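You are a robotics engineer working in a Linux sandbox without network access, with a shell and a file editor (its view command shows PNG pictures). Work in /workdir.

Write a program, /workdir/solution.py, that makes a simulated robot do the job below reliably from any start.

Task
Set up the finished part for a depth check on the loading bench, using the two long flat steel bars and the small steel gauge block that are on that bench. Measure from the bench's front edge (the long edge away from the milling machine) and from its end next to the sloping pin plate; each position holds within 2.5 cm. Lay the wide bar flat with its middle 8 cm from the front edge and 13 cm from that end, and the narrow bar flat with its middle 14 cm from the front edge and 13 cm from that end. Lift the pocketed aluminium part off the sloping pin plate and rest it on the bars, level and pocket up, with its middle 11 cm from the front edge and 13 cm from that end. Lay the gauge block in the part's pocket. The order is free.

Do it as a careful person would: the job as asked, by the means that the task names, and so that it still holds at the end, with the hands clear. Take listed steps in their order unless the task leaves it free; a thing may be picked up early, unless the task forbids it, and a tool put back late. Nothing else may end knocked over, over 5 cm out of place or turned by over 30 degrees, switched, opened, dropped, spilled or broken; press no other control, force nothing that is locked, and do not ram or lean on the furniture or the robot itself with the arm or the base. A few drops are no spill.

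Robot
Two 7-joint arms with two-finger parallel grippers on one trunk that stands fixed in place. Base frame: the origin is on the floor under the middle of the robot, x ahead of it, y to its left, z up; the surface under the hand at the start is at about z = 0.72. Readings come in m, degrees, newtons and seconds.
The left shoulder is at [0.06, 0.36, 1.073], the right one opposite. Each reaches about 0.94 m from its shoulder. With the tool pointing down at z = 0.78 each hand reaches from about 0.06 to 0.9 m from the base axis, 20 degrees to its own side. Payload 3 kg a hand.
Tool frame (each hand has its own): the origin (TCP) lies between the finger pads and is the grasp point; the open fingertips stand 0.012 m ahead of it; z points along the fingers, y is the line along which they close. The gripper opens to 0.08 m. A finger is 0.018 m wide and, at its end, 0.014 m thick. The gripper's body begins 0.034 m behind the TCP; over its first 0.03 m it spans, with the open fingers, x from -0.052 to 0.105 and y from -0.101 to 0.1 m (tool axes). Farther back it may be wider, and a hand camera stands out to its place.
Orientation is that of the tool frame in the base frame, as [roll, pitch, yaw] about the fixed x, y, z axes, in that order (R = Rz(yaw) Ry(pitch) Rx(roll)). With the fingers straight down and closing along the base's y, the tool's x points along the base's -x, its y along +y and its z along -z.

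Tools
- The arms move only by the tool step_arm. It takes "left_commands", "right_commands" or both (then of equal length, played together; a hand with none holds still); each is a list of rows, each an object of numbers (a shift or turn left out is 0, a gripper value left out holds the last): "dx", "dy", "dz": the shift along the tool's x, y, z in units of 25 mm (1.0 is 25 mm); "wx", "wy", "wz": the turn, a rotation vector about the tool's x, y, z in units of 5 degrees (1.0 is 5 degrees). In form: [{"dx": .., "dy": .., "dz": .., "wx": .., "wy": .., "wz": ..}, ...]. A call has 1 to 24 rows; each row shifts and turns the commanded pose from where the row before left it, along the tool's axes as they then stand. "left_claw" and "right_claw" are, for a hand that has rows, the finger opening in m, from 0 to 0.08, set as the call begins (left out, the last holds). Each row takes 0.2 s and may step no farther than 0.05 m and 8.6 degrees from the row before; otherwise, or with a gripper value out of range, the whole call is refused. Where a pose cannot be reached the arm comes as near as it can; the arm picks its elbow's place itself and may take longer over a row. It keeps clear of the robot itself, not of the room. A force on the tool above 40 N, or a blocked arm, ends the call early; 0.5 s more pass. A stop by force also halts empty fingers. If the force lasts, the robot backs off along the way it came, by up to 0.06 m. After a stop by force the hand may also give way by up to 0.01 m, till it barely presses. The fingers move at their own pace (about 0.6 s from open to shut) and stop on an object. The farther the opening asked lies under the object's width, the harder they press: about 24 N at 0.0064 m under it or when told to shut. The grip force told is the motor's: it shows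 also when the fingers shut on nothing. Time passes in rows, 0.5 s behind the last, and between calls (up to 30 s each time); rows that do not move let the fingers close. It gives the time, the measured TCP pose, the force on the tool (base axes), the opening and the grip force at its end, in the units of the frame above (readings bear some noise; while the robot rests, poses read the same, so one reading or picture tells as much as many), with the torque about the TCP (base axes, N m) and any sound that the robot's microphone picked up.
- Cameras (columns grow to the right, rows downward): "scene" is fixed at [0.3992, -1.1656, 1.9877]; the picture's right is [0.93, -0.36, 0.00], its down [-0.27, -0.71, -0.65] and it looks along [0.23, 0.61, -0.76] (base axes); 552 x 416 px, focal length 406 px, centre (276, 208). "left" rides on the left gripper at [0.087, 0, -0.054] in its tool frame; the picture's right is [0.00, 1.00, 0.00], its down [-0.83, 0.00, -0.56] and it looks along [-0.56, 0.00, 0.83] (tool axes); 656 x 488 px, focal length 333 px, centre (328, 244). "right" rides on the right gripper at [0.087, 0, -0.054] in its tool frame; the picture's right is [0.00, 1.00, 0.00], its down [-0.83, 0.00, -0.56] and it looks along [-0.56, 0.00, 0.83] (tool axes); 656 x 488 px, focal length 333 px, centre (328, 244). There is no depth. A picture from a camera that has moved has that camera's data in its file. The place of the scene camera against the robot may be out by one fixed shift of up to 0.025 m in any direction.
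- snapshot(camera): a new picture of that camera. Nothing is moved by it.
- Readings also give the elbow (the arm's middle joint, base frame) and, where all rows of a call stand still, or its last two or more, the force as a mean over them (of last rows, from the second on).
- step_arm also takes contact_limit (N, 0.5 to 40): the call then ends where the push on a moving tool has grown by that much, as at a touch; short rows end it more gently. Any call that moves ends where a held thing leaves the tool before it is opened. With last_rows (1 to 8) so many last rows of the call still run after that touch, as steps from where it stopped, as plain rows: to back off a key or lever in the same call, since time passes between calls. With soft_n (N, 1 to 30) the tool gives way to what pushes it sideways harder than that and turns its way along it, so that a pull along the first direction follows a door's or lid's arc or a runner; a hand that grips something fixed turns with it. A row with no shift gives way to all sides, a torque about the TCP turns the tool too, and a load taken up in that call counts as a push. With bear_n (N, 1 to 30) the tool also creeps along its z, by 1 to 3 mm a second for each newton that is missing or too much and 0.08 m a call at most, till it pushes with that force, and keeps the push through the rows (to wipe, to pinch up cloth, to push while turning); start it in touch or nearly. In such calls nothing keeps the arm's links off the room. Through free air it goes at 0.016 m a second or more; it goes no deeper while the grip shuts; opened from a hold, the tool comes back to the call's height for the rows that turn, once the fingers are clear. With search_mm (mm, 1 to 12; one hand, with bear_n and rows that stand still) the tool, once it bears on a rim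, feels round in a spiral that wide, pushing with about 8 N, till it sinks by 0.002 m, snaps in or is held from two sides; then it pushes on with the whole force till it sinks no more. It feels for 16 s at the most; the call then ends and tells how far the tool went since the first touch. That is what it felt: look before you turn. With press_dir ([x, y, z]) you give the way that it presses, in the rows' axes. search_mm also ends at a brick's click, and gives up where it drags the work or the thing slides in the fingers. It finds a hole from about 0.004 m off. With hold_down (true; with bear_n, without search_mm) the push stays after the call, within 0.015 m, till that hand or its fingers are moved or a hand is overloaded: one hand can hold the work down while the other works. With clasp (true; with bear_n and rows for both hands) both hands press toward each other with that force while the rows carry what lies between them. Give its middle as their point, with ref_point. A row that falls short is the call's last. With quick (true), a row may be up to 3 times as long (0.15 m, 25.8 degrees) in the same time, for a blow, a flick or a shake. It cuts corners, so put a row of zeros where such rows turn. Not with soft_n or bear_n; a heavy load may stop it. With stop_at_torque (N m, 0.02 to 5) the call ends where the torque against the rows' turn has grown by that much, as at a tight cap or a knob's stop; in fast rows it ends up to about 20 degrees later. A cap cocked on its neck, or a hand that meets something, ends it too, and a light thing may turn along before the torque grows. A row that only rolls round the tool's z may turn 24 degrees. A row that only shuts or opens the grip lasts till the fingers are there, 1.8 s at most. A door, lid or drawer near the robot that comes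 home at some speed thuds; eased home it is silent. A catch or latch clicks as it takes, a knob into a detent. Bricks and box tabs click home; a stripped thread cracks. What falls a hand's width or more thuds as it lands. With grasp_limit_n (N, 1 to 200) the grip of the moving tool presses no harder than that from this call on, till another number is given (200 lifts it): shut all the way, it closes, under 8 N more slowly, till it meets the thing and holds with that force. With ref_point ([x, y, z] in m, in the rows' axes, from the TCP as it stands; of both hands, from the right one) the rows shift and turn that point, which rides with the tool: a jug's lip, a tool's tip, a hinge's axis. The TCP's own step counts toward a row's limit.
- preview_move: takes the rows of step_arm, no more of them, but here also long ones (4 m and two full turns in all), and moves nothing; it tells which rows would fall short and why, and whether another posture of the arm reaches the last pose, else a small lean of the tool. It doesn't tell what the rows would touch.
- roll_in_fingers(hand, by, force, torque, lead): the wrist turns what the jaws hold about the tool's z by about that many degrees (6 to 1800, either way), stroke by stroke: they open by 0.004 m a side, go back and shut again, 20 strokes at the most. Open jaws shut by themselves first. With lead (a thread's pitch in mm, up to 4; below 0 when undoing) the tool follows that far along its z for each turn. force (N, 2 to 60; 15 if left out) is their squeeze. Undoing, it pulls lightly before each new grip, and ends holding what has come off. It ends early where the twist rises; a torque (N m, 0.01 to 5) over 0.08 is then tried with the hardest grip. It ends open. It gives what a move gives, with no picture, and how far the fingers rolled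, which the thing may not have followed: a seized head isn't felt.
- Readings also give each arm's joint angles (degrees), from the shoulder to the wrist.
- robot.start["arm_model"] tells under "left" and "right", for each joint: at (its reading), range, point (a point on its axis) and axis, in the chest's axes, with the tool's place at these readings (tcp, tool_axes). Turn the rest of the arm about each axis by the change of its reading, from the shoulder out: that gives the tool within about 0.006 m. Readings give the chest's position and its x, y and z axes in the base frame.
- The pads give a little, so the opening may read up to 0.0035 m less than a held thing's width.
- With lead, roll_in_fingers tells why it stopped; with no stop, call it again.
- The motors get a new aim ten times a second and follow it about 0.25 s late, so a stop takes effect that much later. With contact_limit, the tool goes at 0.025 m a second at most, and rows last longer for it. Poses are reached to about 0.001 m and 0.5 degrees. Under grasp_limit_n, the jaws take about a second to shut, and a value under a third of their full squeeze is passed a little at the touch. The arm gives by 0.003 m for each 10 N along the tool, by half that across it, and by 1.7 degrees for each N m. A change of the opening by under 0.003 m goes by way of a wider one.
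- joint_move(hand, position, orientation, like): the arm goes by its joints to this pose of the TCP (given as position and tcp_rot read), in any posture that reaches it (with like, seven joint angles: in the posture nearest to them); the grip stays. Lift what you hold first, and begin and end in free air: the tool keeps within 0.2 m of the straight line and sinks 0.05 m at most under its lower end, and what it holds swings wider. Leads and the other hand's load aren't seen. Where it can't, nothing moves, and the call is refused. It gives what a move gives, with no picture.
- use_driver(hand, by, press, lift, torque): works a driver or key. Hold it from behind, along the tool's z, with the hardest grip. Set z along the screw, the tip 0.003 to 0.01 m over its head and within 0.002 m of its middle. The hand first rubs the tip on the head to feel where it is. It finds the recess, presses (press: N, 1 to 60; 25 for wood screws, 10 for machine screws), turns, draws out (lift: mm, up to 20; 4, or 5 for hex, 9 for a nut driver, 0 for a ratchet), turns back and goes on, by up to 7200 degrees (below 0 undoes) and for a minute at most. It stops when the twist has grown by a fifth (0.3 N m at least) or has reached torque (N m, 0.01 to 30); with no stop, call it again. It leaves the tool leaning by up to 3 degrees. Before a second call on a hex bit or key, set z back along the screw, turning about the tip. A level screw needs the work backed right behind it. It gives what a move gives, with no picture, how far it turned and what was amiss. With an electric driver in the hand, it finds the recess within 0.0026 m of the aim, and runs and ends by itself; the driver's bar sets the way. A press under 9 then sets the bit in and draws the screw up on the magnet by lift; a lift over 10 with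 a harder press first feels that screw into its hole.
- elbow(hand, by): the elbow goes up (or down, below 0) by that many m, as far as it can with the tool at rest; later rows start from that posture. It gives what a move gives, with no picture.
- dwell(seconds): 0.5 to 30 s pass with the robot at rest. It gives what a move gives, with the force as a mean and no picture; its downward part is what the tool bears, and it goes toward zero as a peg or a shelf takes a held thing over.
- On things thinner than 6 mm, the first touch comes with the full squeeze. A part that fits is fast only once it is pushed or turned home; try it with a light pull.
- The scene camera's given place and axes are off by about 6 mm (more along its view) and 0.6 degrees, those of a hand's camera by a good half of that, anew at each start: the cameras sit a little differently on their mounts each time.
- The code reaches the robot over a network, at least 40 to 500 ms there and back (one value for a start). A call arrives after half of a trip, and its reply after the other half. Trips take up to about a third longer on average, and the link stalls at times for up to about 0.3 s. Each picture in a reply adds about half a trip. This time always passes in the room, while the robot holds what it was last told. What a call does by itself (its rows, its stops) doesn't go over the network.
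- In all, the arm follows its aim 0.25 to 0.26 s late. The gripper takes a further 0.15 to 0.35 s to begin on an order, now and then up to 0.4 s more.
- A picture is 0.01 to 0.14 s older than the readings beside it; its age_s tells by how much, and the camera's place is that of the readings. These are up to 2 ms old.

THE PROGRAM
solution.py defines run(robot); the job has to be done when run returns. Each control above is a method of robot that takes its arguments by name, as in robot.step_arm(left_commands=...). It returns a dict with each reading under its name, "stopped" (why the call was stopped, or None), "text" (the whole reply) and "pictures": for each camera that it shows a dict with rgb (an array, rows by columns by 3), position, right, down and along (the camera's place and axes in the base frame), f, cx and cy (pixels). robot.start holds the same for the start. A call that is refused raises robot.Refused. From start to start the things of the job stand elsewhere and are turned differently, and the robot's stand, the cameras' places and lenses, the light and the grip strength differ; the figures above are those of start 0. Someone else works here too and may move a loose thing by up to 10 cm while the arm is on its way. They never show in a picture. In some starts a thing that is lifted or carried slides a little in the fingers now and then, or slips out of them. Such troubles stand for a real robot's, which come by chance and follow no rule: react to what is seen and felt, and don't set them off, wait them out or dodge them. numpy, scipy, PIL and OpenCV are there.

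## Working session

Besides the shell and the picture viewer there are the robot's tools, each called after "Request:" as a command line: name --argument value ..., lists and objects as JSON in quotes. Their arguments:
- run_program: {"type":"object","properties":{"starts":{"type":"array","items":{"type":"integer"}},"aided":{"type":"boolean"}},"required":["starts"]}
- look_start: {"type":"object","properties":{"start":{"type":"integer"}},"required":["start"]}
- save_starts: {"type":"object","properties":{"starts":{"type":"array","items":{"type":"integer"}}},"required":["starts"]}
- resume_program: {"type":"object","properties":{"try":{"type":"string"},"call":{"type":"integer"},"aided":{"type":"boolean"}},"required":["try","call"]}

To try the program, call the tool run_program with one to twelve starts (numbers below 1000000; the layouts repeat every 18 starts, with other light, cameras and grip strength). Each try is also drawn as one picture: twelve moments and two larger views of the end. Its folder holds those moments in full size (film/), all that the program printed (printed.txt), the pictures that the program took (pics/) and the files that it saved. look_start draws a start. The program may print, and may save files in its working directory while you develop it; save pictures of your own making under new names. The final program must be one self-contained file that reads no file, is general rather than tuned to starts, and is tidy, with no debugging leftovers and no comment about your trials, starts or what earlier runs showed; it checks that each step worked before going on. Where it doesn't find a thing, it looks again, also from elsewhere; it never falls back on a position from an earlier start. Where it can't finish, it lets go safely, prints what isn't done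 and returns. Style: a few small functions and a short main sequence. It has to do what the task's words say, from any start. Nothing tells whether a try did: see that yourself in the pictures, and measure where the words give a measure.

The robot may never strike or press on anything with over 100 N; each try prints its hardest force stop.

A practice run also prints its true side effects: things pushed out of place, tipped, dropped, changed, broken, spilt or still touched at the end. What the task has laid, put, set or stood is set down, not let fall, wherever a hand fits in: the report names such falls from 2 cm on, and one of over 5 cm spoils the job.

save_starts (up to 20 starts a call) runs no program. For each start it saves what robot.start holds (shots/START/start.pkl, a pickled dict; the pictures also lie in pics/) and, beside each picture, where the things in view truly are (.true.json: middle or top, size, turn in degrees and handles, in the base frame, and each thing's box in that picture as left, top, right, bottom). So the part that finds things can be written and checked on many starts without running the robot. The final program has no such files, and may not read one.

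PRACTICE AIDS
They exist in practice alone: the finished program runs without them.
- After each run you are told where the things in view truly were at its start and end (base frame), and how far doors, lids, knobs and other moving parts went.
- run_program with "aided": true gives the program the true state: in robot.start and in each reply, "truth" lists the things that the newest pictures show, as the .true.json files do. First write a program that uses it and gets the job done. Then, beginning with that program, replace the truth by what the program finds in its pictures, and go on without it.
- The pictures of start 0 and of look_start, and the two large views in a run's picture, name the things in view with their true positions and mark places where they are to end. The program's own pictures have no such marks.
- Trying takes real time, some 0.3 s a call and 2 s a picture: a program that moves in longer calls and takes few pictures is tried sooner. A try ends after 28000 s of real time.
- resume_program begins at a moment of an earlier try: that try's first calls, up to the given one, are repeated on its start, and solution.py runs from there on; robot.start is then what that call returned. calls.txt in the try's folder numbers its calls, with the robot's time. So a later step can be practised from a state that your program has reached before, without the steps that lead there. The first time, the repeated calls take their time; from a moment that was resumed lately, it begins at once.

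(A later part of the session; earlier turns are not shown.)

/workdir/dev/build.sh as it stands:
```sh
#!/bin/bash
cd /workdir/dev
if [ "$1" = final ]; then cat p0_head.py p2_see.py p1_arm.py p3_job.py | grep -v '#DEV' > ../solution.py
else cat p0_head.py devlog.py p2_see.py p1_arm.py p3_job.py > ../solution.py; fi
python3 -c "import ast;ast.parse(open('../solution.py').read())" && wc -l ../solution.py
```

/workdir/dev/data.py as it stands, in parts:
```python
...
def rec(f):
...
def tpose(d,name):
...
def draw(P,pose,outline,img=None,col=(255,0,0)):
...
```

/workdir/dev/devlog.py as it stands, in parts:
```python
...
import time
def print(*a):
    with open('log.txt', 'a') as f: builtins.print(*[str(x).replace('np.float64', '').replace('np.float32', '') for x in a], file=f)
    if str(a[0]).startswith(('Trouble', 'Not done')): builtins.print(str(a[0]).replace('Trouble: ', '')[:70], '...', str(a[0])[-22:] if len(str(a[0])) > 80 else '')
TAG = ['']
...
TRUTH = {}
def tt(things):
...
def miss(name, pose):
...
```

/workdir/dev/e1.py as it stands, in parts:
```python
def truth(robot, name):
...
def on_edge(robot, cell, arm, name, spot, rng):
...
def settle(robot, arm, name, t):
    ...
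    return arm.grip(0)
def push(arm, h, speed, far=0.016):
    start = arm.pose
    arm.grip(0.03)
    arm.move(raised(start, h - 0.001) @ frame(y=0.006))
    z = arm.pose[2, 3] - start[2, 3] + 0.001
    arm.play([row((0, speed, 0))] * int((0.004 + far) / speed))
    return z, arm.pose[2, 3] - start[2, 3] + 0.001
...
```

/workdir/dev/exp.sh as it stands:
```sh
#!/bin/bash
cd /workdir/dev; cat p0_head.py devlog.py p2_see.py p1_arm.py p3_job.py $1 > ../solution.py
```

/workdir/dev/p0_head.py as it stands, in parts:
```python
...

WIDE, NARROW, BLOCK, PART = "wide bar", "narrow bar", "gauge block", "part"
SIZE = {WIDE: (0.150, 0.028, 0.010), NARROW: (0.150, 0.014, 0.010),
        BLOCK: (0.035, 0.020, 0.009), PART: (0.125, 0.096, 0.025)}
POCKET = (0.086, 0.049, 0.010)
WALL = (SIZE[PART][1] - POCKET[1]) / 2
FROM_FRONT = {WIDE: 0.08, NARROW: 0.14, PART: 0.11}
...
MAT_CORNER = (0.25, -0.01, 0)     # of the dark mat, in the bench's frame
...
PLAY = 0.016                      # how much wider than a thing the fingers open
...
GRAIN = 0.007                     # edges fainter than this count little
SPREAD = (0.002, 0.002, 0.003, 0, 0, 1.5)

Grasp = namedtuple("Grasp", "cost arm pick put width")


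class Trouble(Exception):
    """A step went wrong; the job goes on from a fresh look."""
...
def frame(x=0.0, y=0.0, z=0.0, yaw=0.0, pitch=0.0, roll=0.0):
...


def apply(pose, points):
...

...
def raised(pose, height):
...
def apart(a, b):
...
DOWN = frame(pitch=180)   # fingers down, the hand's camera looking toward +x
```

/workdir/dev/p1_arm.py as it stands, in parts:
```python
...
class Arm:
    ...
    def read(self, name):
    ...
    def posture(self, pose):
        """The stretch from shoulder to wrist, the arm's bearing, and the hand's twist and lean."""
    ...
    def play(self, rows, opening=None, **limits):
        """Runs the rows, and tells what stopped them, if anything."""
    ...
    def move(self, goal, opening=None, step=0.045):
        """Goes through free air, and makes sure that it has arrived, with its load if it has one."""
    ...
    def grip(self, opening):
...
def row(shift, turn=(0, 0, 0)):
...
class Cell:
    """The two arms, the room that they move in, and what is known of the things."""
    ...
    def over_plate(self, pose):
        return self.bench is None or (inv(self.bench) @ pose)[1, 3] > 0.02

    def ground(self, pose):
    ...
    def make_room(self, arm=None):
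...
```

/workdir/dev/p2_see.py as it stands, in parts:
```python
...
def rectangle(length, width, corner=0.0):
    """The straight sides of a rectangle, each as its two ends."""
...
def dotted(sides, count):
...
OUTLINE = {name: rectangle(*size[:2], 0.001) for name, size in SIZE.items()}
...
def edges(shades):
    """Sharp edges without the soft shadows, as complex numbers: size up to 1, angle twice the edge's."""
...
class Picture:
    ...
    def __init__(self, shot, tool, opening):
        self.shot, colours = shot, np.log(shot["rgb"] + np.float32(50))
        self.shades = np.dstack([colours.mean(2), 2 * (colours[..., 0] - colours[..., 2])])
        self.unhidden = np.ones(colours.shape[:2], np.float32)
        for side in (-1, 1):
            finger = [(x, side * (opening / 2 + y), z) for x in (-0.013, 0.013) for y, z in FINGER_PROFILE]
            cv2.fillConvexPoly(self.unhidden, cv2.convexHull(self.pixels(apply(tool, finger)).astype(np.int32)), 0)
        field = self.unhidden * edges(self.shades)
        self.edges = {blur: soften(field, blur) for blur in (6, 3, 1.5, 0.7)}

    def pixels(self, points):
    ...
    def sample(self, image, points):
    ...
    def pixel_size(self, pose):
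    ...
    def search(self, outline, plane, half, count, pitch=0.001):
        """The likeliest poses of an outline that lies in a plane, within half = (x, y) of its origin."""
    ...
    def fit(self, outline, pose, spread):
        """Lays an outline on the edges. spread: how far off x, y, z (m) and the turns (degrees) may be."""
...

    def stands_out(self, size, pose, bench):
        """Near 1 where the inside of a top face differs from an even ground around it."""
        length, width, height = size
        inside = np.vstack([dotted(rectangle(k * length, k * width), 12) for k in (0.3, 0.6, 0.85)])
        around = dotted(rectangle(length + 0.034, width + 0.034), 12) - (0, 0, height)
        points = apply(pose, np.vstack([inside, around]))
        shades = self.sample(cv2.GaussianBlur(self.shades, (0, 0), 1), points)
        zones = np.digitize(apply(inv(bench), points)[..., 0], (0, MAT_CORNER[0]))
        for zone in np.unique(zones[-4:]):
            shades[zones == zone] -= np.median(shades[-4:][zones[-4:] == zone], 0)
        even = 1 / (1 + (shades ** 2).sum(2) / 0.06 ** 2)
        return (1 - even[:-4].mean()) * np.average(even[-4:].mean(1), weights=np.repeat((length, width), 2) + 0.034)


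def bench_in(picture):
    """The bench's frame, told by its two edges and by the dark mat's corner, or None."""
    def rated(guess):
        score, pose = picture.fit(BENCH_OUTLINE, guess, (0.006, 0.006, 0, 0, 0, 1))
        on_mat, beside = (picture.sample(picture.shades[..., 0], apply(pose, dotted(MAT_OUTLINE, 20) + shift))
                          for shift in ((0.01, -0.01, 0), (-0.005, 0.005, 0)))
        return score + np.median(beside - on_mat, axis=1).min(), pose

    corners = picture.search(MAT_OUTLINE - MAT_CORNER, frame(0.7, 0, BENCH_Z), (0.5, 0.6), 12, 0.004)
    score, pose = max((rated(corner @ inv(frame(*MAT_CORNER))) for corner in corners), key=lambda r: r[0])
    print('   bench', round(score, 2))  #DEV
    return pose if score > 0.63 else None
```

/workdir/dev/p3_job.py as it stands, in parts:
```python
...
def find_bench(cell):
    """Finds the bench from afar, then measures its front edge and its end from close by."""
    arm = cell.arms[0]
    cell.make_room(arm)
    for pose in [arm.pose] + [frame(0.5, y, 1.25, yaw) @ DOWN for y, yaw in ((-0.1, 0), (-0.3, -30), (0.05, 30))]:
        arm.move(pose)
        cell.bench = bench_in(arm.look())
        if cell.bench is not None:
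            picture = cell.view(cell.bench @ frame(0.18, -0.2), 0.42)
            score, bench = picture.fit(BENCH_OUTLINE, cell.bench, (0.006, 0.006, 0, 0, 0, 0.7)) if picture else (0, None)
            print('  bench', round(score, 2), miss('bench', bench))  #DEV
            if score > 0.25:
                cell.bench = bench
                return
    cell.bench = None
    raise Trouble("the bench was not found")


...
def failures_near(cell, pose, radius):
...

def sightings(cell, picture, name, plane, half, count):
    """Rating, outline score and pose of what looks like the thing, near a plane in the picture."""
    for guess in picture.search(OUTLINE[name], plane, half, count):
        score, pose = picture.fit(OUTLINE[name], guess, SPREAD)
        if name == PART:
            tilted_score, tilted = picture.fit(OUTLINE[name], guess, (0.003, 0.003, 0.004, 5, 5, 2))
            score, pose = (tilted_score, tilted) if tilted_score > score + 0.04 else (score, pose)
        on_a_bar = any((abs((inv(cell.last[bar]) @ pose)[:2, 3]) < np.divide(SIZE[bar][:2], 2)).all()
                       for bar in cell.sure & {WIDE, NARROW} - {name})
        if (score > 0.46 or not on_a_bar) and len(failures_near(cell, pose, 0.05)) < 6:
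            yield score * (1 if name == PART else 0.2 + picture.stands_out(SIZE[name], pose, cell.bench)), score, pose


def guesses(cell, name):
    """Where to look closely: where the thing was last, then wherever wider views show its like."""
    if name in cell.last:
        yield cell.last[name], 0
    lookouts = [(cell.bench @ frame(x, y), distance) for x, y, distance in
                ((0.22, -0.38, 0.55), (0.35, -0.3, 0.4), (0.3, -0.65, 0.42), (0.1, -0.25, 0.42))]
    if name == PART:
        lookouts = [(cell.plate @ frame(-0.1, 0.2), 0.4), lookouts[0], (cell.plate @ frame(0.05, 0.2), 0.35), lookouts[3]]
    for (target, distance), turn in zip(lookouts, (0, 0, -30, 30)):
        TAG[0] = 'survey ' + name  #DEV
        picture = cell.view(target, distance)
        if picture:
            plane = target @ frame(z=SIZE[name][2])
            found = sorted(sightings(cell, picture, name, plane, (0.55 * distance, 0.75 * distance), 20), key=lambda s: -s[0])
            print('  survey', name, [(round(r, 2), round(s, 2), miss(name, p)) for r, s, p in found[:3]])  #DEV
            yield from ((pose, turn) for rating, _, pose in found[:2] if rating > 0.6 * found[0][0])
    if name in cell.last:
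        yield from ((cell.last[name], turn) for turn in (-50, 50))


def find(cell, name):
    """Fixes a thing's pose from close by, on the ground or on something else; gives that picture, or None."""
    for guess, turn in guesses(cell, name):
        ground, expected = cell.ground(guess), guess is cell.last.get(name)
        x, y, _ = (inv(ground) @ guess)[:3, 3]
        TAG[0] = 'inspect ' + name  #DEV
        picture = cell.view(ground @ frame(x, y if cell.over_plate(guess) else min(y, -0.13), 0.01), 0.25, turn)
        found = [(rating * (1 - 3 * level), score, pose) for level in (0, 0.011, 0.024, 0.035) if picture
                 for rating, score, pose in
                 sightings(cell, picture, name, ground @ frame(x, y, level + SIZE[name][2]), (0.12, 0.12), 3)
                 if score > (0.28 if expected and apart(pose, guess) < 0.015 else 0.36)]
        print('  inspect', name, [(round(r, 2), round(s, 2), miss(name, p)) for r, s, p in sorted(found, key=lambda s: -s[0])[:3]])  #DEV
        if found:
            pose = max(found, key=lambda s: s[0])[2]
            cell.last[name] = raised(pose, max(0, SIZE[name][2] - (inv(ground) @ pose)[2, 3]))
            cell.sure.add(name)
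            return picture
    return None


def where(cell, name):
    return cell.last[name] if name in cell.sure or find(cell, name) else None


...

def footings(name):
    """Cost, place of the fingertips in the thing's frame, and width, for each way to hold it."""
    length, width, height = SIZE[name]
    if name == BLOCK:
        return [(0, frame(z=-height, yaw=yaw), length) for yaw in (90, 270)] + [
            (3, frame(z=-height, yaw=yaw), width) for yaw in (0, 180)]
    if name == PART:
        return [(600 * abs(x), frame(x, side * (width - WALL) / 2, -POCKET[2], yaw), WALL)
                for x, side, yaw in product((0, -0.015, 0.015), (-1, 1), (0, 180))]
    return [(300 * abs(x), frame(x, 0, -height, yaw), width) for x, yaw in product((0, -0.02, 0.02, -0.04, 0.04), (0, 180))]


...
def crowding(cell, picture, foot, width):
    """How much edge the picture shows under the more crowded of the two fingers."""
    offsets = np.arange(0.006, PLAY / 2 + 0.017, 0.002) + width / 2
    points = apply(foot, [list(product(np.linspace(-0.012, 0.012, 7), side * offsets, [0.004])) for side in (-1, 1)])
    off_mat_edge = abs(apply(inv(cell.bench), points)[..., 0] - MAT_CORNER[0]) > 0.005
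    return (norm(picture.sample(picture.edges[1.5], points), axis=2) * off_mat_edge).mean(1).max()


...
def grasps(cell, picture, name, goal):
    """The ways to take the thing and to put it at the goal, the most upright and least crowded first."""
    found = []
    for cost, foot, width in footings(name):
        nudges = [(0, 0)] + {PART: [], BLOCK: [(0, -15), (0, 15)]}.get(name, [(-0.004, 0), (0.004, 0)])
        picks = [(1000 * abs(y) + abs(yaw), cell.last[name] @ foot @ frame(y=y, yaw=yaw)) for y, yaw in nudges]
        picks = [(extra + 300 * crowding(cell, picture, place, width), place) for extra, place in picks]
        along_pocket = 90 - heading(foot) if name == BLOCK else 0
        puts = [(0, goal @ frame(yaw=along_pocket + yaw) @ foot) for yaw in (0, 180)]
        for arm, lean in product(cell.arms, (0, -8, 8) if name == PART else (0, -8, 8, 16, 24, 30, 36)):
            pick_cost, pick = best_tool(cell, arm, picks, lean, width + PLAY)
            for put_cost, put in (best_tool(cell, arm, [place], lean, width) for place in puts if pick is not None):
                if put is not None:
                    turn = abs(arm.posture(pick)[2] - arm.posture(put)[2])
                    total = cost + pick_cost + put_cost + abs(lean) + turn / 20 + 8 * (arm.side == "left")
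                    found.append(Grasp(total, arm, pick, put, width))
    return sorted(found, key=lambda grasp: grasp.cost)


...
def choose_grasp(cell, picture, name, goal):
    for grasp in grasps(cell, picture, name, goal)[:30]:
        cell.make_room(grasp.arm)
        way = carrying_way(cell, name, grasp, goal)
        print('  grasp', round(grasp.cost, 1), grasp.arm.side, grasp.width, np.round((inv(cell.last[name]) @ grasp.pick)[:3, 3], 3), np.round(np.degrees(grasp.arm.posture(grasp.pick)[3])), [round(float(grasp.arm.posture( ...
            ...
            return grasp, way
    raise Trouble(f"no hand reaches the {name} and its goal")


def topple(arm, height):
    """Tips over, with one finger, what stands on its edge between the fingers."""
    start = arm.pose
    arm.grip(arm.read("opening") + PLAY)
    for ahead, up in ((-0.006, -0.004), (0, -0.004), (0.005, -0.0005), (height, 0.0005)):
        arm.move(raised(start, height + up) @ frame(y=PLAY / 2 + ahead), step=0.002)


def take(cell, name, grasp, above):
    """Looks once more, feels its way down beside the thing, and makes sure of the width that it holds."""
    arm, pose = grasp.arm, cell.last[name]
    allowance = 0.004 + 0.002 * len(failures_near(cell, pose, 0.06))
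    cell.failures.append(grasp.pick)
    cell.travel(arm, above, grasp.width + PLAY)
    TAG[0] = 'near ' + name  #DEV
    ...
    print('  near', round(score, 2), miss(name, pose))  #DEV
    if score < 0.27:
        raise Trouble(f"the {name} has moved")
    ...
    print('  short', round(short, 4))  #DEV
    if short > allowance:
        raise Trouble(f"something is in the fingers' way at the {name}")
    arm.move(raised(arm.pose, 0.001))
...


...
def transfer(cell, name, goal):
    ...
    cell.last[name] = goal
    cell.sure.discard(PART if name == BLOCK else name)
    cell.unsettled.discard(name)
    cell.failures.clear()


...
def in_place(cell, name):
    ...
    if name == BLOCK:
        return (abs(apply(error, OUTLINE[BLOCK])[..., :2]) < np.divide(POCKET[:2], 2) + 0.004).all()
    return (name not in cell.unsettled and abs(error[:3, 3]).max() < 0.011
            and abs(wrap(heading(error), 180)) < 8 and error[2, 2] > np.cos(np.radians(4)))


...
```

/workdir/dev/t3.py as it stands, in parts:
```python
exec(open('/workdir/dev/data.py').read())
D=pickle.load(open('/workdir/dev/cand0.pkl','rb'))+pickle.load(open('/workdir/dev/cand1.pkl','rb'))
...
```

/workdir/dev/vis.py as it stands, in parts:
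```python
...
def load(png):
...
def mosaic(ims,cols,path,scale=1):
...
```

```bash
cd /workdir && grep -H 'TROUBLE' runs/007*/log.txt runs/006*/log.txt runs/004*/printed.txt | cut -c6-130 | grep -i 'part' | head -30; grep -h 'TROUBLE' runs/007*/log.txt runs/006*/log.txt | wc -l; grep -n 'way\b\|way =' dev/solution_aided.py | head
```

```text
007_start21/log.txt:TROUBLE part the left arm stopped: stopped in row 10 (left hand): the hel
007_start21/log.txt:TROUBLE part the left arm stopped: stopped in row 3 (left hand): the held
007_start21/log.txt:TROUBLE part the left arm stopped: stopped in row 3 (left hand): the held
007_start21/log.txt:TROUBLE part the left arm stopped: stopped in row 3 (left hand): the held
007_start25/log.txt:TROUBLE part the right arm stopped: stopped in row 14 (right hand): the h
007_start25/log.txt:TROUBLE part the right arm stopped: stopped in row 3 (right hand): the he
007_start25/log.txt:TROUBLE part the right arm stopped: stopped in row 3 (right hand): the he
007_start25/log.txt:TROUBLE part the right arm stopped: stopped in row 3 (right hand): the he
007_start33/log.txt:TROUBLE part the left arm stopped: stopped in row 17 (left hand): the hel
007_start33/log.txt:TROUBLE part the left arm stopped: stopped in row 13 (left hand): the for
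007_start33/log.txt:TROUBLE part the right arm stopped: stopped in row 8 (right hand): the fo
007_start33/log.txt:TROUBLE part the left arm stopped: stopped in row 8 (left hand): the forc
006_start3/log.txt:TROUBLE part no plan
006_start3/log.txt:TROUBLE part no plan
006_start3/log.txt:TROUBLE part no plan
006_start3/log.txt:TROUBLE part no plan
91
140:        """Rows along the straight line, eased at both ends, turning the way that the wrist allows."""
256:        way=[raised(pick,CARRY), raised(put, CARRY if name!=BLOCK else 0.025)]
260:            way=[at@frame(z=CARRY)@hold]+[arm.leaned_into_reach(plate@frame(x,y,0.025+CARRY,w)@hold) for x,y,w in ((0.07,0.12,yaw),(0.11,-0.13,yaw2))]+way[1:]
265:        if arm.can_follow([high,hover,pick]+way+[put]): break
276:    for p in way:
278:        if arm.read('opening')<width-0.005: raise Trouble('LOST at way %d'%[id(w) for w in way].index(id(p)))
```

```bash
cd /workdir && for s in 21 25 33; do echo == $s; grep -v picture runs/007_start$s/log.txt | grep -B3 -A4 -m2 'TROUBLE part' | sed 's/\[[-0-9, ]*\] *\(.*\)$//' | cut -c1-170; done; python3 - <<'E'
import pickle,glob
for s in (21,25,33):
    last=None
    for f in sorted(glob.glob(f'/workdir/runs/007_start{s}/k*.pkl')):
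        d=pickle.load(open(f,'rb')); t=[(t['centre'],t['yaw'],t['tilt']) for t in d['truth'] or [] if t['name']=='milled part']
        if t and t!=last: print(s,f[-7:-4],d['tag'],t); last=t
E
```

```text
== 21
    127.2 l [0.6997, 0.2537, 0.9944] F [0.0, -0.1, -6.0] o 0.0241 22.8 
       {'name': 'milled part', 'centre': [0.726, 0.226, 0.987], 'size': [0.125, 0.096, 0.025], 'yaw': -135.0, 'tilt': 13, 'foot_top_z': [0.963, 1.011]} inhand [ 0.001  -0
    130.3 l [0.7634, 0.1198, 1.0321] F [-0.3, -0.5, -0.5] o 0.0 17.8 
TROUBLE part the left arm stopped: stopped in row 10 (left hand): the hel
    135.8 l [0.7635, 0.1223, 1.0315] F [-0.3, 0.2, 0.4] o 0.0099 0.0 
    137.4 l [0.7629, 0.1221, 1.0928] F [-0.3, -0.5, -0.5] o 0.0099 0.2 
TROUBLE now [-0.146  0.165  0.225] -118.0 14
part plans 120
--
    152.3 l [0.6784, 0.2189, 0.9592] F [0.3, 0.5, -0.3] o 0.0419 0.1 
    155.0 l [0.6783, 0.2189, 0.9591] F [-0.2, 0.5, 0.2] o 0.0237 23.5 
    156.5 l [0.6754, 0.2221, 0.9743] F [-0.4, 0.5, 0.7] o 0.0003 17.4 
TROUBLE part the left arm stopped: stopped in row 3 (left hand): the held
    162.0 l [0.6751, 0.2214, 0.9738] F [-1.0, -0.4, -0.1] o 0.01 0.1 
    163.6 l [0.674, 0.2212, 1.0338] F [0.7, -0.5, 0.6] o 0.01 0.0 
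TROUBLE now [-0.147  0.164  0.225] -118.0 14
part plans 120
== 25
    137.7 r [0.5844, 0.0005, 1.0772] F [-0.1, -0.6, -6.6] o 0.0241 22.1 
       {'name': 'milled part', 'centre': [0.553, 0.0, 1.053], 'size': [0.125, 0.096, 0.025], 'yaw': -90.0, 'tilt': 14, 'foot_top_z': [1.029, 1.077]} inhand [0.0005 0.0363
    141.2 r [0.6017, -0.0006, 0.8569] F [1.2, -0.3, -1.3] o 0.0001 17.2 
TROUBLE part the right arm stopped: stopped in row 14 (right hand): the h
    144.8 r [0.6014, -0.0007, 0.8577] F [-0.5, 0.6, 0.2] o 0.01 0.1 
    146.0 r [0.6006, -0.0017, 0.9177] F [-0.4, -0.9, -0.4] o 0.01 0.1 
TROUBLE now [ 0.182 -0.131  0.019] -104.0 7
part plans 465
--
    161.9 r [0.6767, -0.0114, 0.7547] F [0.2, -0.3, -0.6] o 0.0419 0.2 
    164.2 r [0.6772, -0.0112, 0.756] F [0.4, -1.1, 5.7] o 0.0241 21.8 
    165.8 r [0.6761, -0.0078, 0.7942] F [-0.6, -0.7, -0.3] o 0.0 16.0 
TROUBLE part the right arm stopped: stopped in row 3 (right hand): the he
    169.5 r [0.6761, -0.0078, 0.794] F [0.1, 0.1, -1.0] o 0.0104 0.1 
    171.0 r [0.6762, -0.0094, 0.8542] F [-0.6, 0.3, -0.7] o 0.0104 0.0 
TROUBLE now [ 0.173 -0.124  0.019] -104.0 7
part plans 465
== 33
    119.8 l [0.6352, 0.1498, 1.0758] F [-0.3, -0.9, -7.1] o 0.0238 31.7 
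       {'name': 'milled part', 'centre': [0.605, 0.148, 1.051], 'size': [0.125, 0.096, 0.025], 'yaw': -90.0, 'tilt': 15, 'foot_top_z': [1.027, 1.075]} inhand [0.0017 0.03
    124.3 l [0.6587, 0.1489, 0.808] F [0.3, 0.2, 0.0] o 0.0001 22.1 
TROUBLE part the left arm stopped: stopped in row 17 (left hand): the hel
    128.6 l [0.6583, 0.1491, 0.8073] F [0.0, -1.2, -0.7] o 0.0097 0.1 
    129.7 l [0.6596, 0.1482, 0.8665] F [0.5, -0.9, 0.4] o 0.0097 0.2 
TROUBLE now [ 0.127 -0.137  0.022] -97.0 0
part plans 709
--
    155.0 l [0.6728, 0.1388, 0.8008] F [-0.1, 0.0, -6.9] o 0.0237 32.3 
       {'name': 'milled part', 'centre': [0.637, 0.143, 0.785], 'size': [0.125, 0.096, 0.025], 'yaw': -97.0, 'tilt': 1, 'foot_top_z': [0.771, 0.798]} inhand [0.0002 0.036
    158.1 l [0.6348, 0.2504, 0.9323] F [-0.6, -1.4, 0.2] o 0.0 24.9 
TROUBLE part the left arm stopped: stopped in row 13 (left hand): the for
    162.6 l [0.6352, 0.2497, 0.9285] F [0.7, -2.0, -0.5] o 0.01 0.0 
    163.7 l [0.6352, 0.2499, 0.9877] F [0.4, -0.2, 0.7] o 0.01 0.1 
TROUBLE now [ 0.116 -0.072  0.022] -47.0 0
part plans 520
21 001 plate [([0.735, 0.218, 0.946], -135.0, 14)]
21 016 after trouble [([0.713, 0.199, 0.945], -118.0, 14)]
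21 019 after trouble [([0.712, 0.199, 0.945], -118.0, 14)]
21 025 after trouble [([0.712, 0.198, 0.945], -118.0, 14)]
25 001 plate [([0.316, 0.323, 0.946], -90.0, 14)]
25 022 after trouble [([0.642, -0.001, 0.739], -104.0, 7)]
25 025 after trouble [([0.633, 0.006, 0.739], -104.0, 7)]
25 028 after trouble [([0.633, 0.011, 0.739], -104.0, 7)]
25 031 after trouble [([0.621, 0.019, 0.74], -103.0, 8)]
33 001 plate [([0.366, 0.473, 0.946], -90.0, 14)]
33 019 after trouble [([0.637, 0.143, 0.742], -97.0, 0)]
33 022 after trouble [([0.626, 0.208, 0.742], -47.0, 0)]
33 025 after trouble [([0.631, 0.247, 0.739], -84.0, 11)]
33 029 after trouble [([0.634, 0.259, 0.736], -85.0, 10)]
33 030 after trouble [([0.628, 0.262, 0.736], -90.0, 10)]
```

```bash
cd /workdir/dev && python3 - <<'E'
import re
def sub(s,old,new):
    assert s.count(old)==1,(s.count(old),old)
    return s.replace(old,new)
def between(s,a,b,new):
    i=s.index(a); j=s.index(b,i); return s[:i]+new+s[j:]
s=open('p0_head.py').read()
s=between(s,'WIDE, NARROW, BLOCK, PART =','POCKET =','''WIDE, NARROW, BLOCK, PART = "wide bar", "narrow bar", "gauge block", "part"
BLOCK_ON_EDGE = "gauge block on its edge"
SIZE = {WIDE: (0.150, 0.028, 0.010), NARROW: (0.150, 0.014, 0.010), PART: (0.125, 0.096, 0.025),
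        BLOCK: (0.035, 0.020, 0.009), BLOCK_ON_EDGE: (0.035, 0.009, 0.020)}
''')
s=sub(s,'''SPREAD = (0.002, 0.002, 0.003, 0, 0, 1.5)
''','''SPREAD = (0.002, 0.002, 0.003, 0, 0, 1.5)
TILT_SPREAD = (0.003, 0.003, 0.004, 5, 5, 2)
CLEAR, FAINT = 0.27, 0.22         # a sighting rated between these counts only if no better one turns up
LEVELS = (0, 0.011, 0.024, 0.035)  # a thing may lie on the ground, on a bar, in the pocket or on the part
''')
open('p0_head.py','w').write(s)

s=open('p2_see.py').read()
s=between(s,'    def stands_out','def bench_in','''    def stands_out(self, size, pose, bench):
        """Up to 1.2 for a grey top face that differs from the ground, where that is even on all four sides."""
        length, width, height = size
        inside = np.vstack([dotted(rectangle(k * length, k * width), 12) for k in (0.3, 0.6, 0.85)])

        def like_ground(margin):
            around = dotted(rectangle(length + 2 * margin, width + 2 * margin, margin), 12) - (0, 0, height)
            points = apply(pose, np.vstack([inside, around]))
            shades = self.sample(self.smooth, points)
            zones = np.digitize(apply(inv(bench), points)[..., 0], (0, MAT_CORNER[0]))
            for zone in np.unique(zones[-4:]):
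                shades[zones == zone] -= np.median(shades[-4:][zones[-4:] == zone], 0)
            return (1 / (1 + (shades ** 2).sum(2) / 0.07 ** 2)).mean(1)

        near, far = like_ground(0.009), like_ground(0.017)
        hue = np.median(self.sample(self.smooth, apply(pose, inside))[..., 1]) - self.cast
        return (0.2 + (1 - far[:-4].mean()) * np.sqrt(np.maximum(near, far)[-4:].prod())) / (1 + (hue / 0.4) ** 4)


''')
s=sub(s,'''        self.unhidden = np.ones''','''        self.smooth, self.cast = cv2.GaussianBlur(self.shades, (0, 0), 1), np.median(self.shades[..., 1])
        self.unhidden = np.ones''')
open('p2_see.py','w').write(s)

s=open('p1_arm.py').read()
s=sub(s,'''        return self.bench is None or (inv(self.bench) @ pose)[1, 3] > 0.02
''','''        return self.bench is None or ((inv(self.bench) @ pose)[1:3, 3] > (-0.04, 0.15)).all()
''')
open('p1_arm.py','w').write(s)

s=open('p3_job.py').read()
s=sub(s,'if score > 0.25:','if score > 0.2:')
s=between(s,'def sightings','def guesses','''def credit(cell, name, pose):
    """A sighting counts more near the thing's last place, and less where grasps have failed or a bar lies."""
    moved = norm((pose - cell.last[name])[:2, 3]) if name in cell.last else np.inf
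    on_a_bar = any((abs((inv(cell.last[bar]) @ pose)[:2, 3]) < np.divide(SIZE[bar][:2], 2)).all()
                   for bar in cell.sure & {WIDE, NARROW} - {name})
    return (1 + 0.4 * np.exp(-moved / 0.05)) * max(0.55, 0.8 ** len(failures_near(cell, pose, 0.05))) * 0.8 ** on_a_bar


def sightings(cell, picture, name, support, half, count):
    """Rating and pose of whatever looks like the thing, lying on the support's plane."""
    for shape in (name, BLOCK_ON_EDGE) if name == BLOCK and name in cell.unsettled else (name,):
        for guess in picture.search(OUTLINE[shape], support @ frame(z=SIZE[shape][2]), half, count):
            score, pose = picture.fit(OUTLINE[shape], guess, SPREAD)
            if name == PART:
                tilted_score, tilted = picture.fit(OUTLINE[PART], guess, TILT_SPREAD)
                score, pose = (tilted_score, tilted) if tilted_score > score + 0.04 else (score, pose)
            looks = 0.7 if name == PART else picture.stands_out(SIZE[shape], pose, cell.bench)
            yield score * looks * credit(cell, name, pose), pose


''')
s=sub(s,'''            plane = target @ frame(z=SIZE[name][2])
            found = sorted(sightings(cell, picture, name, plane, (0.55 * distance, 0.75 * distance), 20), key=lambda s: -s[0])
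            print('  survey', name, [(round(r, 2), round(s, 2), miss(name, p)) for r, s, p in found[:3]])  #DEV
            yield from ((pose, turn) for rating, _, pose in found[:2] if rating > 0.6 * found[0][0])
''','''            found = sightings(cell, picture, name, target, (0.55 * distance, 0.75 * distance), 20)
            found = sorted(found, key=lambda sighting: -sighting[0])
            print('  survey', name, [(round(r, 2), miss(name, p)) for r, p in found[:3]])  #DEV
            first = found[0][1]
            yield first, turn
            yield from [(pose, turn) for rating, pose in found if rating > 0.15 and apart(pose, first) > 0.1][:1]
''')
s=between(s,'def find(','def where','''def inspect(cell, name, guess, turn):
    """Rating, pose and picture of the best sighting in a close view of the guess."""
    ground = cell.ground(guess)
    x, y, _ = (inv(ground) @ guess)[:3, 3]
    TAG[0] = 'inspect ' + name  #DEV
    picture = cell.view(ground @ frame(x, y if cell.over_plate(guess) else min(y, -0.13), 0.01), 0.25, turn)
    if not picture:
        return 0, None, None
    found = [(rating * (1 - 3 * level), pose) for level in LEVELS
             for rating, pose in sightings(cell, picture, name, ground @ frame(x, y, level), (0.12, 0.12), 3)]
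    print('  inspect', name, [(round(r, 2), miss(name, p)) for r, p in sorted(found, key=lambda s: -s[0])[:3]])  #DEV
    rating, pose = max(found, key=lambda sighting: sighting[0])
    sunk, sight = max(0, SIZE[name][2] - (inv(ground) @ pose)[2, 3]), np.array(picture.shot["along"])
    return rating, frame(*sight * sunk / (sight @ ground[:3, 2])) @ pose, picture


def find(cell, name):
    """Looks until the thing shows clearly, and notes its pose; gives the close picture of it, or None."""
    best = FAINT, None, None
    for guess, turn in guesses(cell, name):
        best = max(best, inspect(cell, name, guess, turn), key=lambda sighting: sighting[0])
        if best[0] > CLEAR:
            break
    _, pose, picture = best
    if picture:
        cell.last[name] = pose
        cell.sure.add(name)
    return picture


''')
s=between(s,'def footings','    if name == PART:\n        return [(600','''def footings(name, fallen):
    """Cost, place of the fingertips in the thing's frame, and width, for each way to hold it."""
    length, width, height = SIZE[name]
    if name == BLOCK:   # only the grip across its width tells whether it lies flat
        return ([(0, frame(z=-height, yaw=yaw), width) for yaw in (0, 180)]
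                + [(60 if fallen else 10, frame(z=-height, yaw=yaw), length) for yaw in (90, 270)])
''')
s=sub(s,'in footings(name):','in footings(name, name in cell.unsettled):')
s=sub(s,'''    """How much edge the picture shows under the more crowded of the two fingers."""''','''    """How much edge, beyond the picture's grain, shows under the more crowded of the two fingers."""''')
s=sub(s,'''    return (norm(picture.sample(picture.edges[1.5], points), axis=2) * off_mat_edge).mean(1).max()''','''    return max(0, (norm(picture.sample(picture.edges[1.5], points), axis=2) * off_mat_edge).mean(1).max() - 0.07)''')
s=sub(s,'''    raise Trouble(f"no hand reaches''','''    cell.failures.append(cell.last[name])
    raise Trouble(f"no hand reaches''')
s=between(s,'def topple','def take','''def topple(arm, height):
    """Tips over what stands on its edge between the fingers: one finger bears on its rim and draws it over."""
    thickness = arm.read("opening")
    inset = (arm.grip(thickness + PLAY) - thickness) / 2 + 0.002
    over = raised(arm.pose, height + 0.002)
    arm.move(over)
    arm.move(over @ frame(y=-inset))
    arm.play([{}] * 5 + [row((0, height / 14, 0))] * 12, bear_n=5)


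''')
s=sub(s,'''    allowance = 0.004 + 0.002 * len(failures_near(cell, pose, 0.06))
''','''    retries = len(failures_near(cell, pose, 0.06))
''')
s=sub(s,'if score < 0.27:','if score < 0.25 and not retries:')
s=sub(s,'if short > allowance:','if short > 0.004 + 0.002 * retries:')
s=sub(s,'''    cell.sure.discard(PART if name == BLOCK else name)
''','''    cell.sure = {other for other in cell.sure if apart(cell.last[other], goal) > 0.1}
''')
s=sub(s,'''        return (abs(apply(error, OUTLINE[BLOCK])[..., :2]) < np.divide(POCKET[:2], 2) + 0.004).all()
''','''        inside = (abs(apply(error, OUTLINE[BLOCK])[..., :2]) < np.divide(POCKET[:2], 2) + 0.004).all()
        return inside and (name not in cell.unsettled or len(failures_near(cell, cell.last[name], 0.03)) > 2)
''')
open('p3_job.py','w').write(s)
E
cat > t6.py <<'E'
exec(open('/workdir/dev/data.py').read())
exec(open('/workdir/dev/devlog.py').read().replace("def print","def _p"))
exec(open('/workdir/dev/p3_job.py').read())
import sys
class C(Cell):
    def __init__(s,d): s.bench=d['bench']; s.last={}; s.sure=set(); s.unsettled=set(); s.failures=[]; s.P=d['P']
    def view(s,*a): return s.P
for f in sys.argv[1:]:
    d=rec(f'/workdir/runs/{f}.pkl'); c=C(d); name=d['tag'].split(' ',1)[1]; TRUTH.clear(); TRUTH.update(d['T']); c.unsettled={name}
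    print(f,d['tag'],end=' ')
    if name not in d['T']: print('not in view'); continue
    g=tpose(d,name)
    if d['tag'].startswith('survey'):
        found=sorted(sightings(c,d['P'],name,c.bench@frame(0.22,-0.38),(0.3,0.41),20),key=lambda s:-s[0]); print([(round(float(r), 2), miss(name, p)) for r, p in found[:3]])
    else:
        r,p,_=inspect(c,name,g,0); print('    ->',miss(name,p))
E
grep -n 'picture.*block' ../runs/009_start40/log.txt | sed -n 7,14p | tr '\n' ' '; echo
OMP_NUM_THREADS=1 python3 t6.py 009_start40/k035 009_start40/k036 009_start40/k037 009_start44/k036 009_start44/k037 009_start49/k032 009_start38/k010 009_start48/k026 009_start48/k028 009_start48/k030| sed 's/np.float..//g'
```

```text
233:    picture 35 inspect gauge block cpu 48 237:    picture 36 survey gauge block cpu 49 241:    picture 37 inspect gauge block cpu 50 245:    picture 38 inspect gauge block cpu 50 250:    picture 39 inspect gauge block cpu 51 255:    picture 40 near gauge block cpu 52 265:    picture 41 inspect gauge block cpu 52 270:    picture 42 inspect gauge block cpu 53 
009_start40/k035 inspect gauge block   inspect gauge block [((0.32), 'e0 -1 4 y-0 t0/90'), ((0.32), 'e-0 -1 6 y0 t0/90'), ((0.31), 'e-0 -1 6 y0 t0/90')]
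    -> e0 -1 4 y-0 t0/90
009_start40/k036 survey gauge block [(0.33, 'e-0 -2 5 y1 t0/90'), (0.21, 'e1 -4 -5 y8 t0/90'), (0.18, 'e339 9 -4 y-9 t0/90')]
009_start40/k037 inspect gauge block   inspect gauge block [((0.31), 'e-0 -1 4 y0 t0/90'), ((0.31), 'e0 -1 3 y1 t0/90'), ((0.3), 'e-1 -1 7 y1 t0/90')]
    -> e-0 -1 4 y0 t0/90
009_start44/k036 inspect gauge block   inspect gauge block [((0.25), 'e-1 -2 -2 y0 t0/180'), ((0.22), 'e-1 -1 1 y-0 t0/180'), ((0.16), 'e15 79 22 y18 t0/180')]
    -> e-2 -2 1 y0 t0/180
009_start44/k037 inspect gauge block   inspect gauge block [((0.16), 'e-1 -2 -3 y0 t0/180'), ((0.15), 'e-1 -1 -2 y-0 t0/180'), ((0.12), 'e107 40 36 y21 t0/180')]
    -> e-2 -2 1 y0 t0/180
009_start49/k032 inspect part   inspect part [((0.36), 'e7 3 -6 y1 t14/14'), ((0.28), 'e5 3 -3 y-0 t13/14'), ((0.21), 'e-2 -1 5 y3 t8/14')]
    -> e-0 3 1 y1 t14/14
009_start38/k010 inspect gauge block   inspect gauge block [((0.29), 'e-3 3 10 y-2 t0/0'), ((0.27), 'e-7 3 21 y1 t0/0'), ((0.23), 'e-13 3 37 y4 t0/0')]
    -> e-3 3 10 y-2 t0/0
009_start48/k026 inspect part   inspect part [((0.36), 'e-3 -0 -2 y0 t14/14'), ((0.35), 'e-4 -0 -2 y0 t14/14'), ((0.35), 'e-3 -0 -2 y1 t14/14')]
    -> e-5 -0 -0 y0 t14/14
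009_start48/k028 inspect narrow bar   inspect narrow bar [((0.32), 'e-4 -1 1 y-0 t0/90'), ((0.31), 'e-4 -1 1 y-0 t0/90'), ((0.31), 'e-5 -2 5 y-1 t0/90')]
    -> e-4 -1 1 y-0 t0/90
009_start48/k030 inspect narrow bar   inspect narrow bar [((0.28), 'e-6 1 6 y-0 t0/90'), ((0.28), 'e-2 5 -14 y-0 t0/90'), ((0.23), 'e-8 4 16 y-1 t0/90')]
    -> e-6 1 6 y-0 t0/90
```

```bash
cd /workdir/dev && sed -i 's/return (0.2 + (1 - far/return (0.25 + (1 - far/; s/Up to 1.2 for a grey/High for a grey/' p2_see.py && cat > t7.py <<'E'
exec(open('/workdir/dev/t6.py').read().split('for f in sys.argv')[0])
import builtins
OUT=[]
def print(*a): pass
fs=[];seen=set()
for f in sorted(glob.glob('/workdir/runs/0[01]*/k*.pkl')):
    d=pickle.load(open(f,'rb'))
    if not d['tag'].startswith('inspect '): continue
    key=(f.split('/')[-2],tuple(np.round(d['pic']['position']/0.05)),d['tag'])
    if key not in seen: seen.add(key); fs.append(f)
for f in fs[int(sys.argv[1])::2]:
    d=rec(f); P=d['P']
    if 'bench' not in d or P.shot['position'][2]>1.05: continue
    c=C(d); p=P.shot['position']; a=P.shot['along']; q=p+a*(0.72-p[2])/a[2]
    x,y,_=apply(inv(c.bench),q)
    for name in (BLOCK,NARROW,WIDE):
        if name!=BLOCK and x<0.3 and not d['tag'].endswith(name): continue
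        found=[(r*(1-3*l),p) for l in LEVELS for r,p in sightings(c,P,name,c.bench@frame(x-0.03,y,l),(0.12,0.16),3)]
        found.sort(key=lambda s:-s[0]); kept=[]
        for r,p in found:
            if all(apart(p,k[1])>0.04 for k in kept): kept.append((r,p))
        for r,p in kept[:2]:
            t=d['T'].get(name); true=t is not None and norm(p[:2,3]-t['centre'][:2])<0.02
            u=P.pixels(p[:3,3]); rr=int((0.045 if name==BLOCK else 0.1)/P.pixel_size(p))
            crop=cv2.resize(cv2.getRectSubPix(draw(P,p,OUTLINE[name]) if name!=BLOCK else P.shot['rgb'],(2*rr,2*rr),tuple(map(float,u))),(100,100),interpolation=cv2.INTER_AREA)
            OUT.append((name,true,r,f,crop))
pickle.dump(OUT,open(f'/workdir/dev/o{sys.argv[1]}.pkl','wb'))
E
cat > t8.py <<'E'
import pickle,numpy as np,cv2,sys
from vis import mosaic
O=pickle.load(open('o0.pkl','rb'))+pickle.load(open('o1.pkl','rb')); ims=[]
for name in ('gauge block','narrow bar','wide bar'):
    T=sorted([o for o in O if o[0]==name and o[1]],key=lambda o:o[2]); F=sorted([o for o in O if o[0]==name and not o[1]],key=lambda o:-o[2])
    print(name,len(T),np.percentile([o[2] for o in T],[0,10,25,50]).round(2),len(F))
    n=24 if name=='gauge block' else 12
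    for o in T[:12]+F[:n]:
        im=o[4].copy(); cv2.putText(im,'%.2f'%o[2],(0,10),0,0.38,(255,255,0),1); cv2.putText(im,o[3].split('/')[-2][1:].replace('_start','_')+'/'+o[3][-7:-4],(0,96),0,0.38,(255,255,0),1); ims.append(im)
mosaic(ims,12,'/workdir/v/a.png')
E
export OMP_NUM_THREADS=1; time (python3 t7.py 0 & python3 t7.py 1; wait); python3 t8.py
```

```text
gauge block 49 [0.15 0.27 0.31 0.35] 279
narrow bar 46 [0.15 0.24 0.3  0.35] 111
wide bar 43 [0.15 0.18 0.21 0.32] 112
real	2m48.809s
user	5m13.491s
sys	0m2.343s
```

View /workdir/v/a.png

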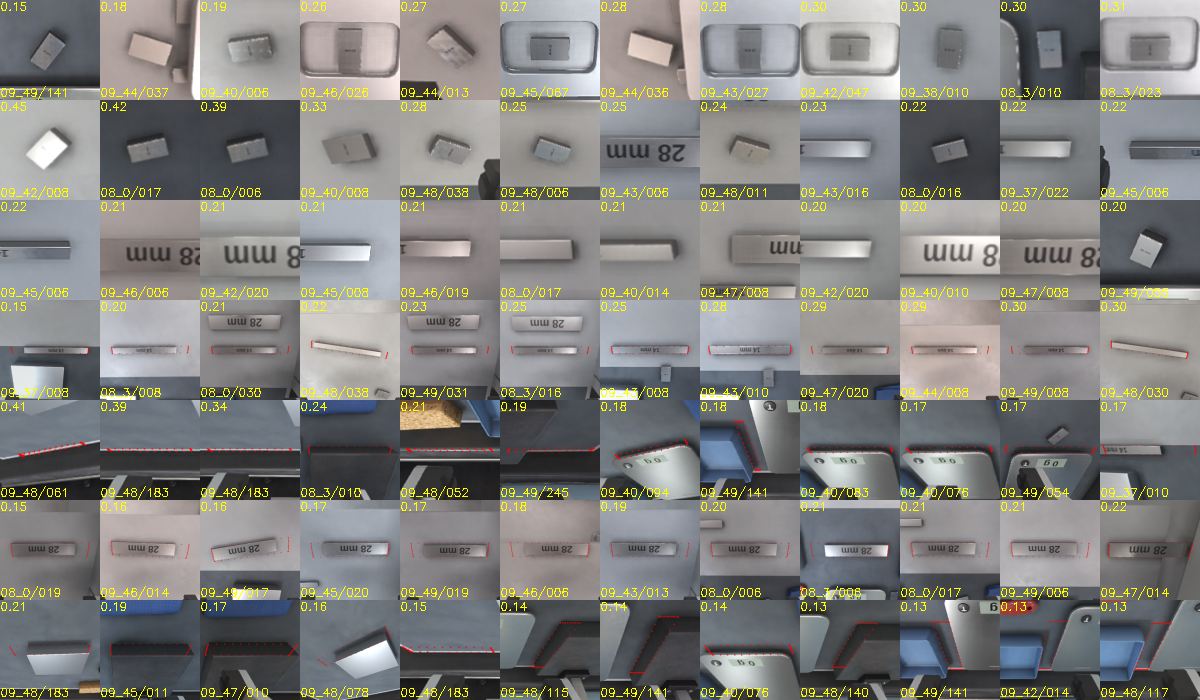

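```bash
cd /workdir/dev && python3 - <<'E'
def sub(s,old,new):
    assert s.count(old)==1,(s.count(old),old)
    return s.replace(old,new)
s=open('p0_head.py').read(); s=sub(s,'0.27, 0.22','0.27, 0.17'); open('p0_head.py','w').write(s)
s=open('p3_job.py').read()
s=sub(s,'''    moved = norm((pose''','''    if not cell.over_plate(pose) and not -0.02 < (inv(cell.bench) @ pose)[0, 3] < 0.62:
        return 0
    moved = norm((pose''')
s=sub(s,'''"""A sighting counts more near the thing's last place, and less where grasps have failed or a bar lies."""''','''"""A sighting counts more near the thing's last place, less on a bar or where grasps failed, and not off the bench."""''')
s=sub(s,'if score < 0.25 and not retries:','if score < 0.25 - 0.05 * retries:')
open('p3_job.py','w').write(s)
s=open('e1.py').read()
s=s[:s.index('def push')]+'''
def stand_block(robot, cell, arm, B):
    t = truth(robot, BLOCK)
    if 60 < t['tilt'] < 120: return t, 0
    p = over(arm, t, BLOCK); p = min((p @ frame(yaw=k) for k in (90, -90)), key=lambda p: abs(arm.posture(p)[2]))
    arm.move(raised(p, 0.15), 0.055); arm.move(raised(p, 0.001)); arm.grip(0); arm.move(raised(p, 0.15))
    q = B @ frame(0.1, -0.3, 0.075) @ DOWN @ frame(pitch=85)
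    arm.move(raised(q, 0.1)); arm.move(q); arm.grip(0.05); arm.move(raised(q, 0.15))
    return truth(robot, BLOCK), 1
def run(robot):
    cell = Cell(robot); arm = cell.arms[0]; rng = np.random.default_rng(1)
    cell.make_room(arm)
    b = tt(robot.start['truth'])['bench']; B = frame(*b['top'], b['yaw'] + 90) @ frame(-0.35, 0.6)
    spot = B @ frame(0.11, -0.2, 0.012, 90) @ DOWN
    spot = min((spot, spot @ frame(yaw=180)), key=lambda p: abs(arm.posture(p)[2]))
    arm.move(raised(spot, 0.25))
    for name in [NARROW] * 6 + [BLOCK] * 8:
        arm.move(raised(arm.pose, 0.85 - arm.pose[2, 3]))
        t, k = on_edge(robot, cell, arm, name, spot, rng) if name == NARROW else stand_block(robot, cell, arm, B)
        if t is None or not 60 < t['tilt'] < 120: builtins.print('no edge', name); continue
        arm.move(raised(over(arm, t, name), 0.2))
        o = settle(robot, arm, name, t)
        t0 = truth(robot, name)
        topple(arm, SIZE[name][1])
        z = arm.pose[2, 3]; F = arm.read('contact_force')
        arm.move(raised(arm.pose, 0.08), 0.05)
        t1 = truth(robot, name)
        builtins.print(name, 'drops', k, 'o', o, np.round(z, 4), F, t0['tilt'], t1['tilt'], np.round(np.subtract(t1['centre'], t0['centre']), 3))
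'''
open('e1.py','w').write(s)
E
./exp.sh e1.py
```

```text
(no output)
```

Request:
run_program --starts '[48]' --aided true

```text
start 48: the program crashed; ended at 247 s after 132 calls; force stops 0; side effects: none; picture: runs/012_start48/film.png
truly, at the start (base frame, m): steel parallel middle [0.641, -0.252, 0.725], turned -90.0 degrees; loading bench top top [0.86, -0.42, 0.72], turned -90.0 degrees; steel parallel middle [0.553, -0.328, 0.725], turned -90.0 degrees; milled part middle [0.366, 0.373, 0.946], turned -90.0 degrees; gauge block middle [0.71, -0.23, 0.724], turned -20.0 degrees
truly, at the end (base frame, m): steel parallel middle [0.641, -0.252, 0.725], turned -90.0 degrees; loading bench top top [0.86, -0.42, 0.72], turned -90.0 degrees; steel parallel middle [0.669, -0.024, 0.725], turned -89.0 degrees; milled part middle [0.366, 0.373, 0.946], turned -90.0 degrees; gauge block middle [0.71, -0.23, 0.724], turned -20.0 degrees; wiping cloth middle [0.855, -0.003, 0.73], turned -87.0 degrees; digital scale tare button middle [0.984, -0.243, 0.739], slid to -0.0 (shut 0.0, open 0.002); aluminium blank middle [0.85, -0.383, 0.732], turned -92.0 degrees; height gauge middle [1.085, 0.037, 0.858], turned -90.0 degrees
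truly, parts that move: digital scale tare button slides from 0 (shut) to 2 (open) mm: -0 at the start, -0 to -0 on the way, -0 at the end
narrow bar drops 3 o 0.0098 0.7359 [0.5, -0.4, -0.4] 90 0 [-0.005 -0.001 -0.002]
narrow bar drops 3 o 0.0097 0.7383 [0.1, -1.7, -0.8] 90 180 [-0.005  0.    -0.002]
narrow bar drops 1 o 0.0098 0.7388 [-1.1, -0.6, 1.3] 90 0 [-0.005  0.    -0.002]
Traceback (most recent call last):
  File "solution.py", line 830, in run
    t, k = on_edge(robot, cell, arm, name, spot, rng) if name == NARROW else stand_block(robot, cell, arm, B)
           ~~~~~~~^^^^^^^^^^^^^^^^^^^^^^^^^^^^^^^^^^^
  File "solution.py", line 805, in on_edge
    arm.move(q); arm.move(raised(q, -0.008)); arm.grip(0.05)
    ~~~~~~~~^^^
  File "solution.py", line 353, in move
    raise Trouble(f"the {self.side} arm stopped: {stop}")
<run_path>.Trouble: the right arm stopped: stopped in row 2 (right hand): the held thing left the tool; the commanded pose is now the measured one
```

```bash
cd /workdir/dev && python3 - <<'E'
s=open('e1.py').read()
i=s.index("    for name in [NARROW] * 6"); body=s[i:].split('\n',1)[1]
s=s[:i]+"    for name in [BLOCK] * 9 + [NARROW] * 3:\n      try:\n"+body+"      except Trouble as e: builtins.print('trouble', str(e)[:80])\n"
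open('e1.py','w').write(s)
E
./exp.sh e1.py
```

```text
(no output)
```

Request:
run_program --starts '[48]' --aided true

```text
start 48: the program crashed; ended at 221 s after 111 calls; force stops 1, the hardest at 40 N; side effects: gauge block on the floor; gauge block was dropped, not set down; picture: runs/013_start48/film.png
truly, at the start (base frame, m): steel parallel middle [0.641, -0.252, 0.725], turned -90.0 degrees; loading bench top top [0.86, -0.42, 0.72], turned -90.0 degrees; steel parallel middle [0.553, -0.328, 0.725], turned -90.0 degrees; milled part middle [0.366, 0.373, 0.946], turned -90.0 degrees; gauge block middle [0.71, -0.23, 0.724], turned -20.0 degrees
truly, at the end (base frame, m): 
truly, parts that move: digital scale tare button slides from 0 (shut) to 2 (open) mm: -0 at the start, -0 to -0 on the way, -0 at the end
trouble the right arm stopped: stopped in row 1 (right hand): the held thing left the to
trouble the right arm fell short
trouble the right arm fell short
trouble the right arm stopped: stopped in row 5 (right hand): the force on the tool pass
trouble the right arm fell short
gauge block drops 0 o 0.0343 0.7324 [1.4, 3.5, 6.3] 2 0 [-0.001 -0.001 -0.001]
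trouble the right arm stopped: stopped in row 5 (right hand): the held thing left the to
trouble the right arm stopped: stopped in row 5 (right hand): the held thing left the to
trouble the right arm fell short
trouble the right arm stopped: stopped in row 8 (right hand): the held thing left the to
Traceback (most recent call last):
  File "solution.py", line 840, in run
    builtins.print(name, 'drops', k, 'o', o, np.round(z, 4), F, t0['tilt'], t1['tilt'], np.round(np.subtract(t1['centre'], t0['centre']), 3))
                                                                            ~~^^^^^^^^
TypeError: 'NoneType' object is not subscriptable
```

```bash
cd /workdir/dev && ./build.sh
```

```text
786 ../solution.py
```

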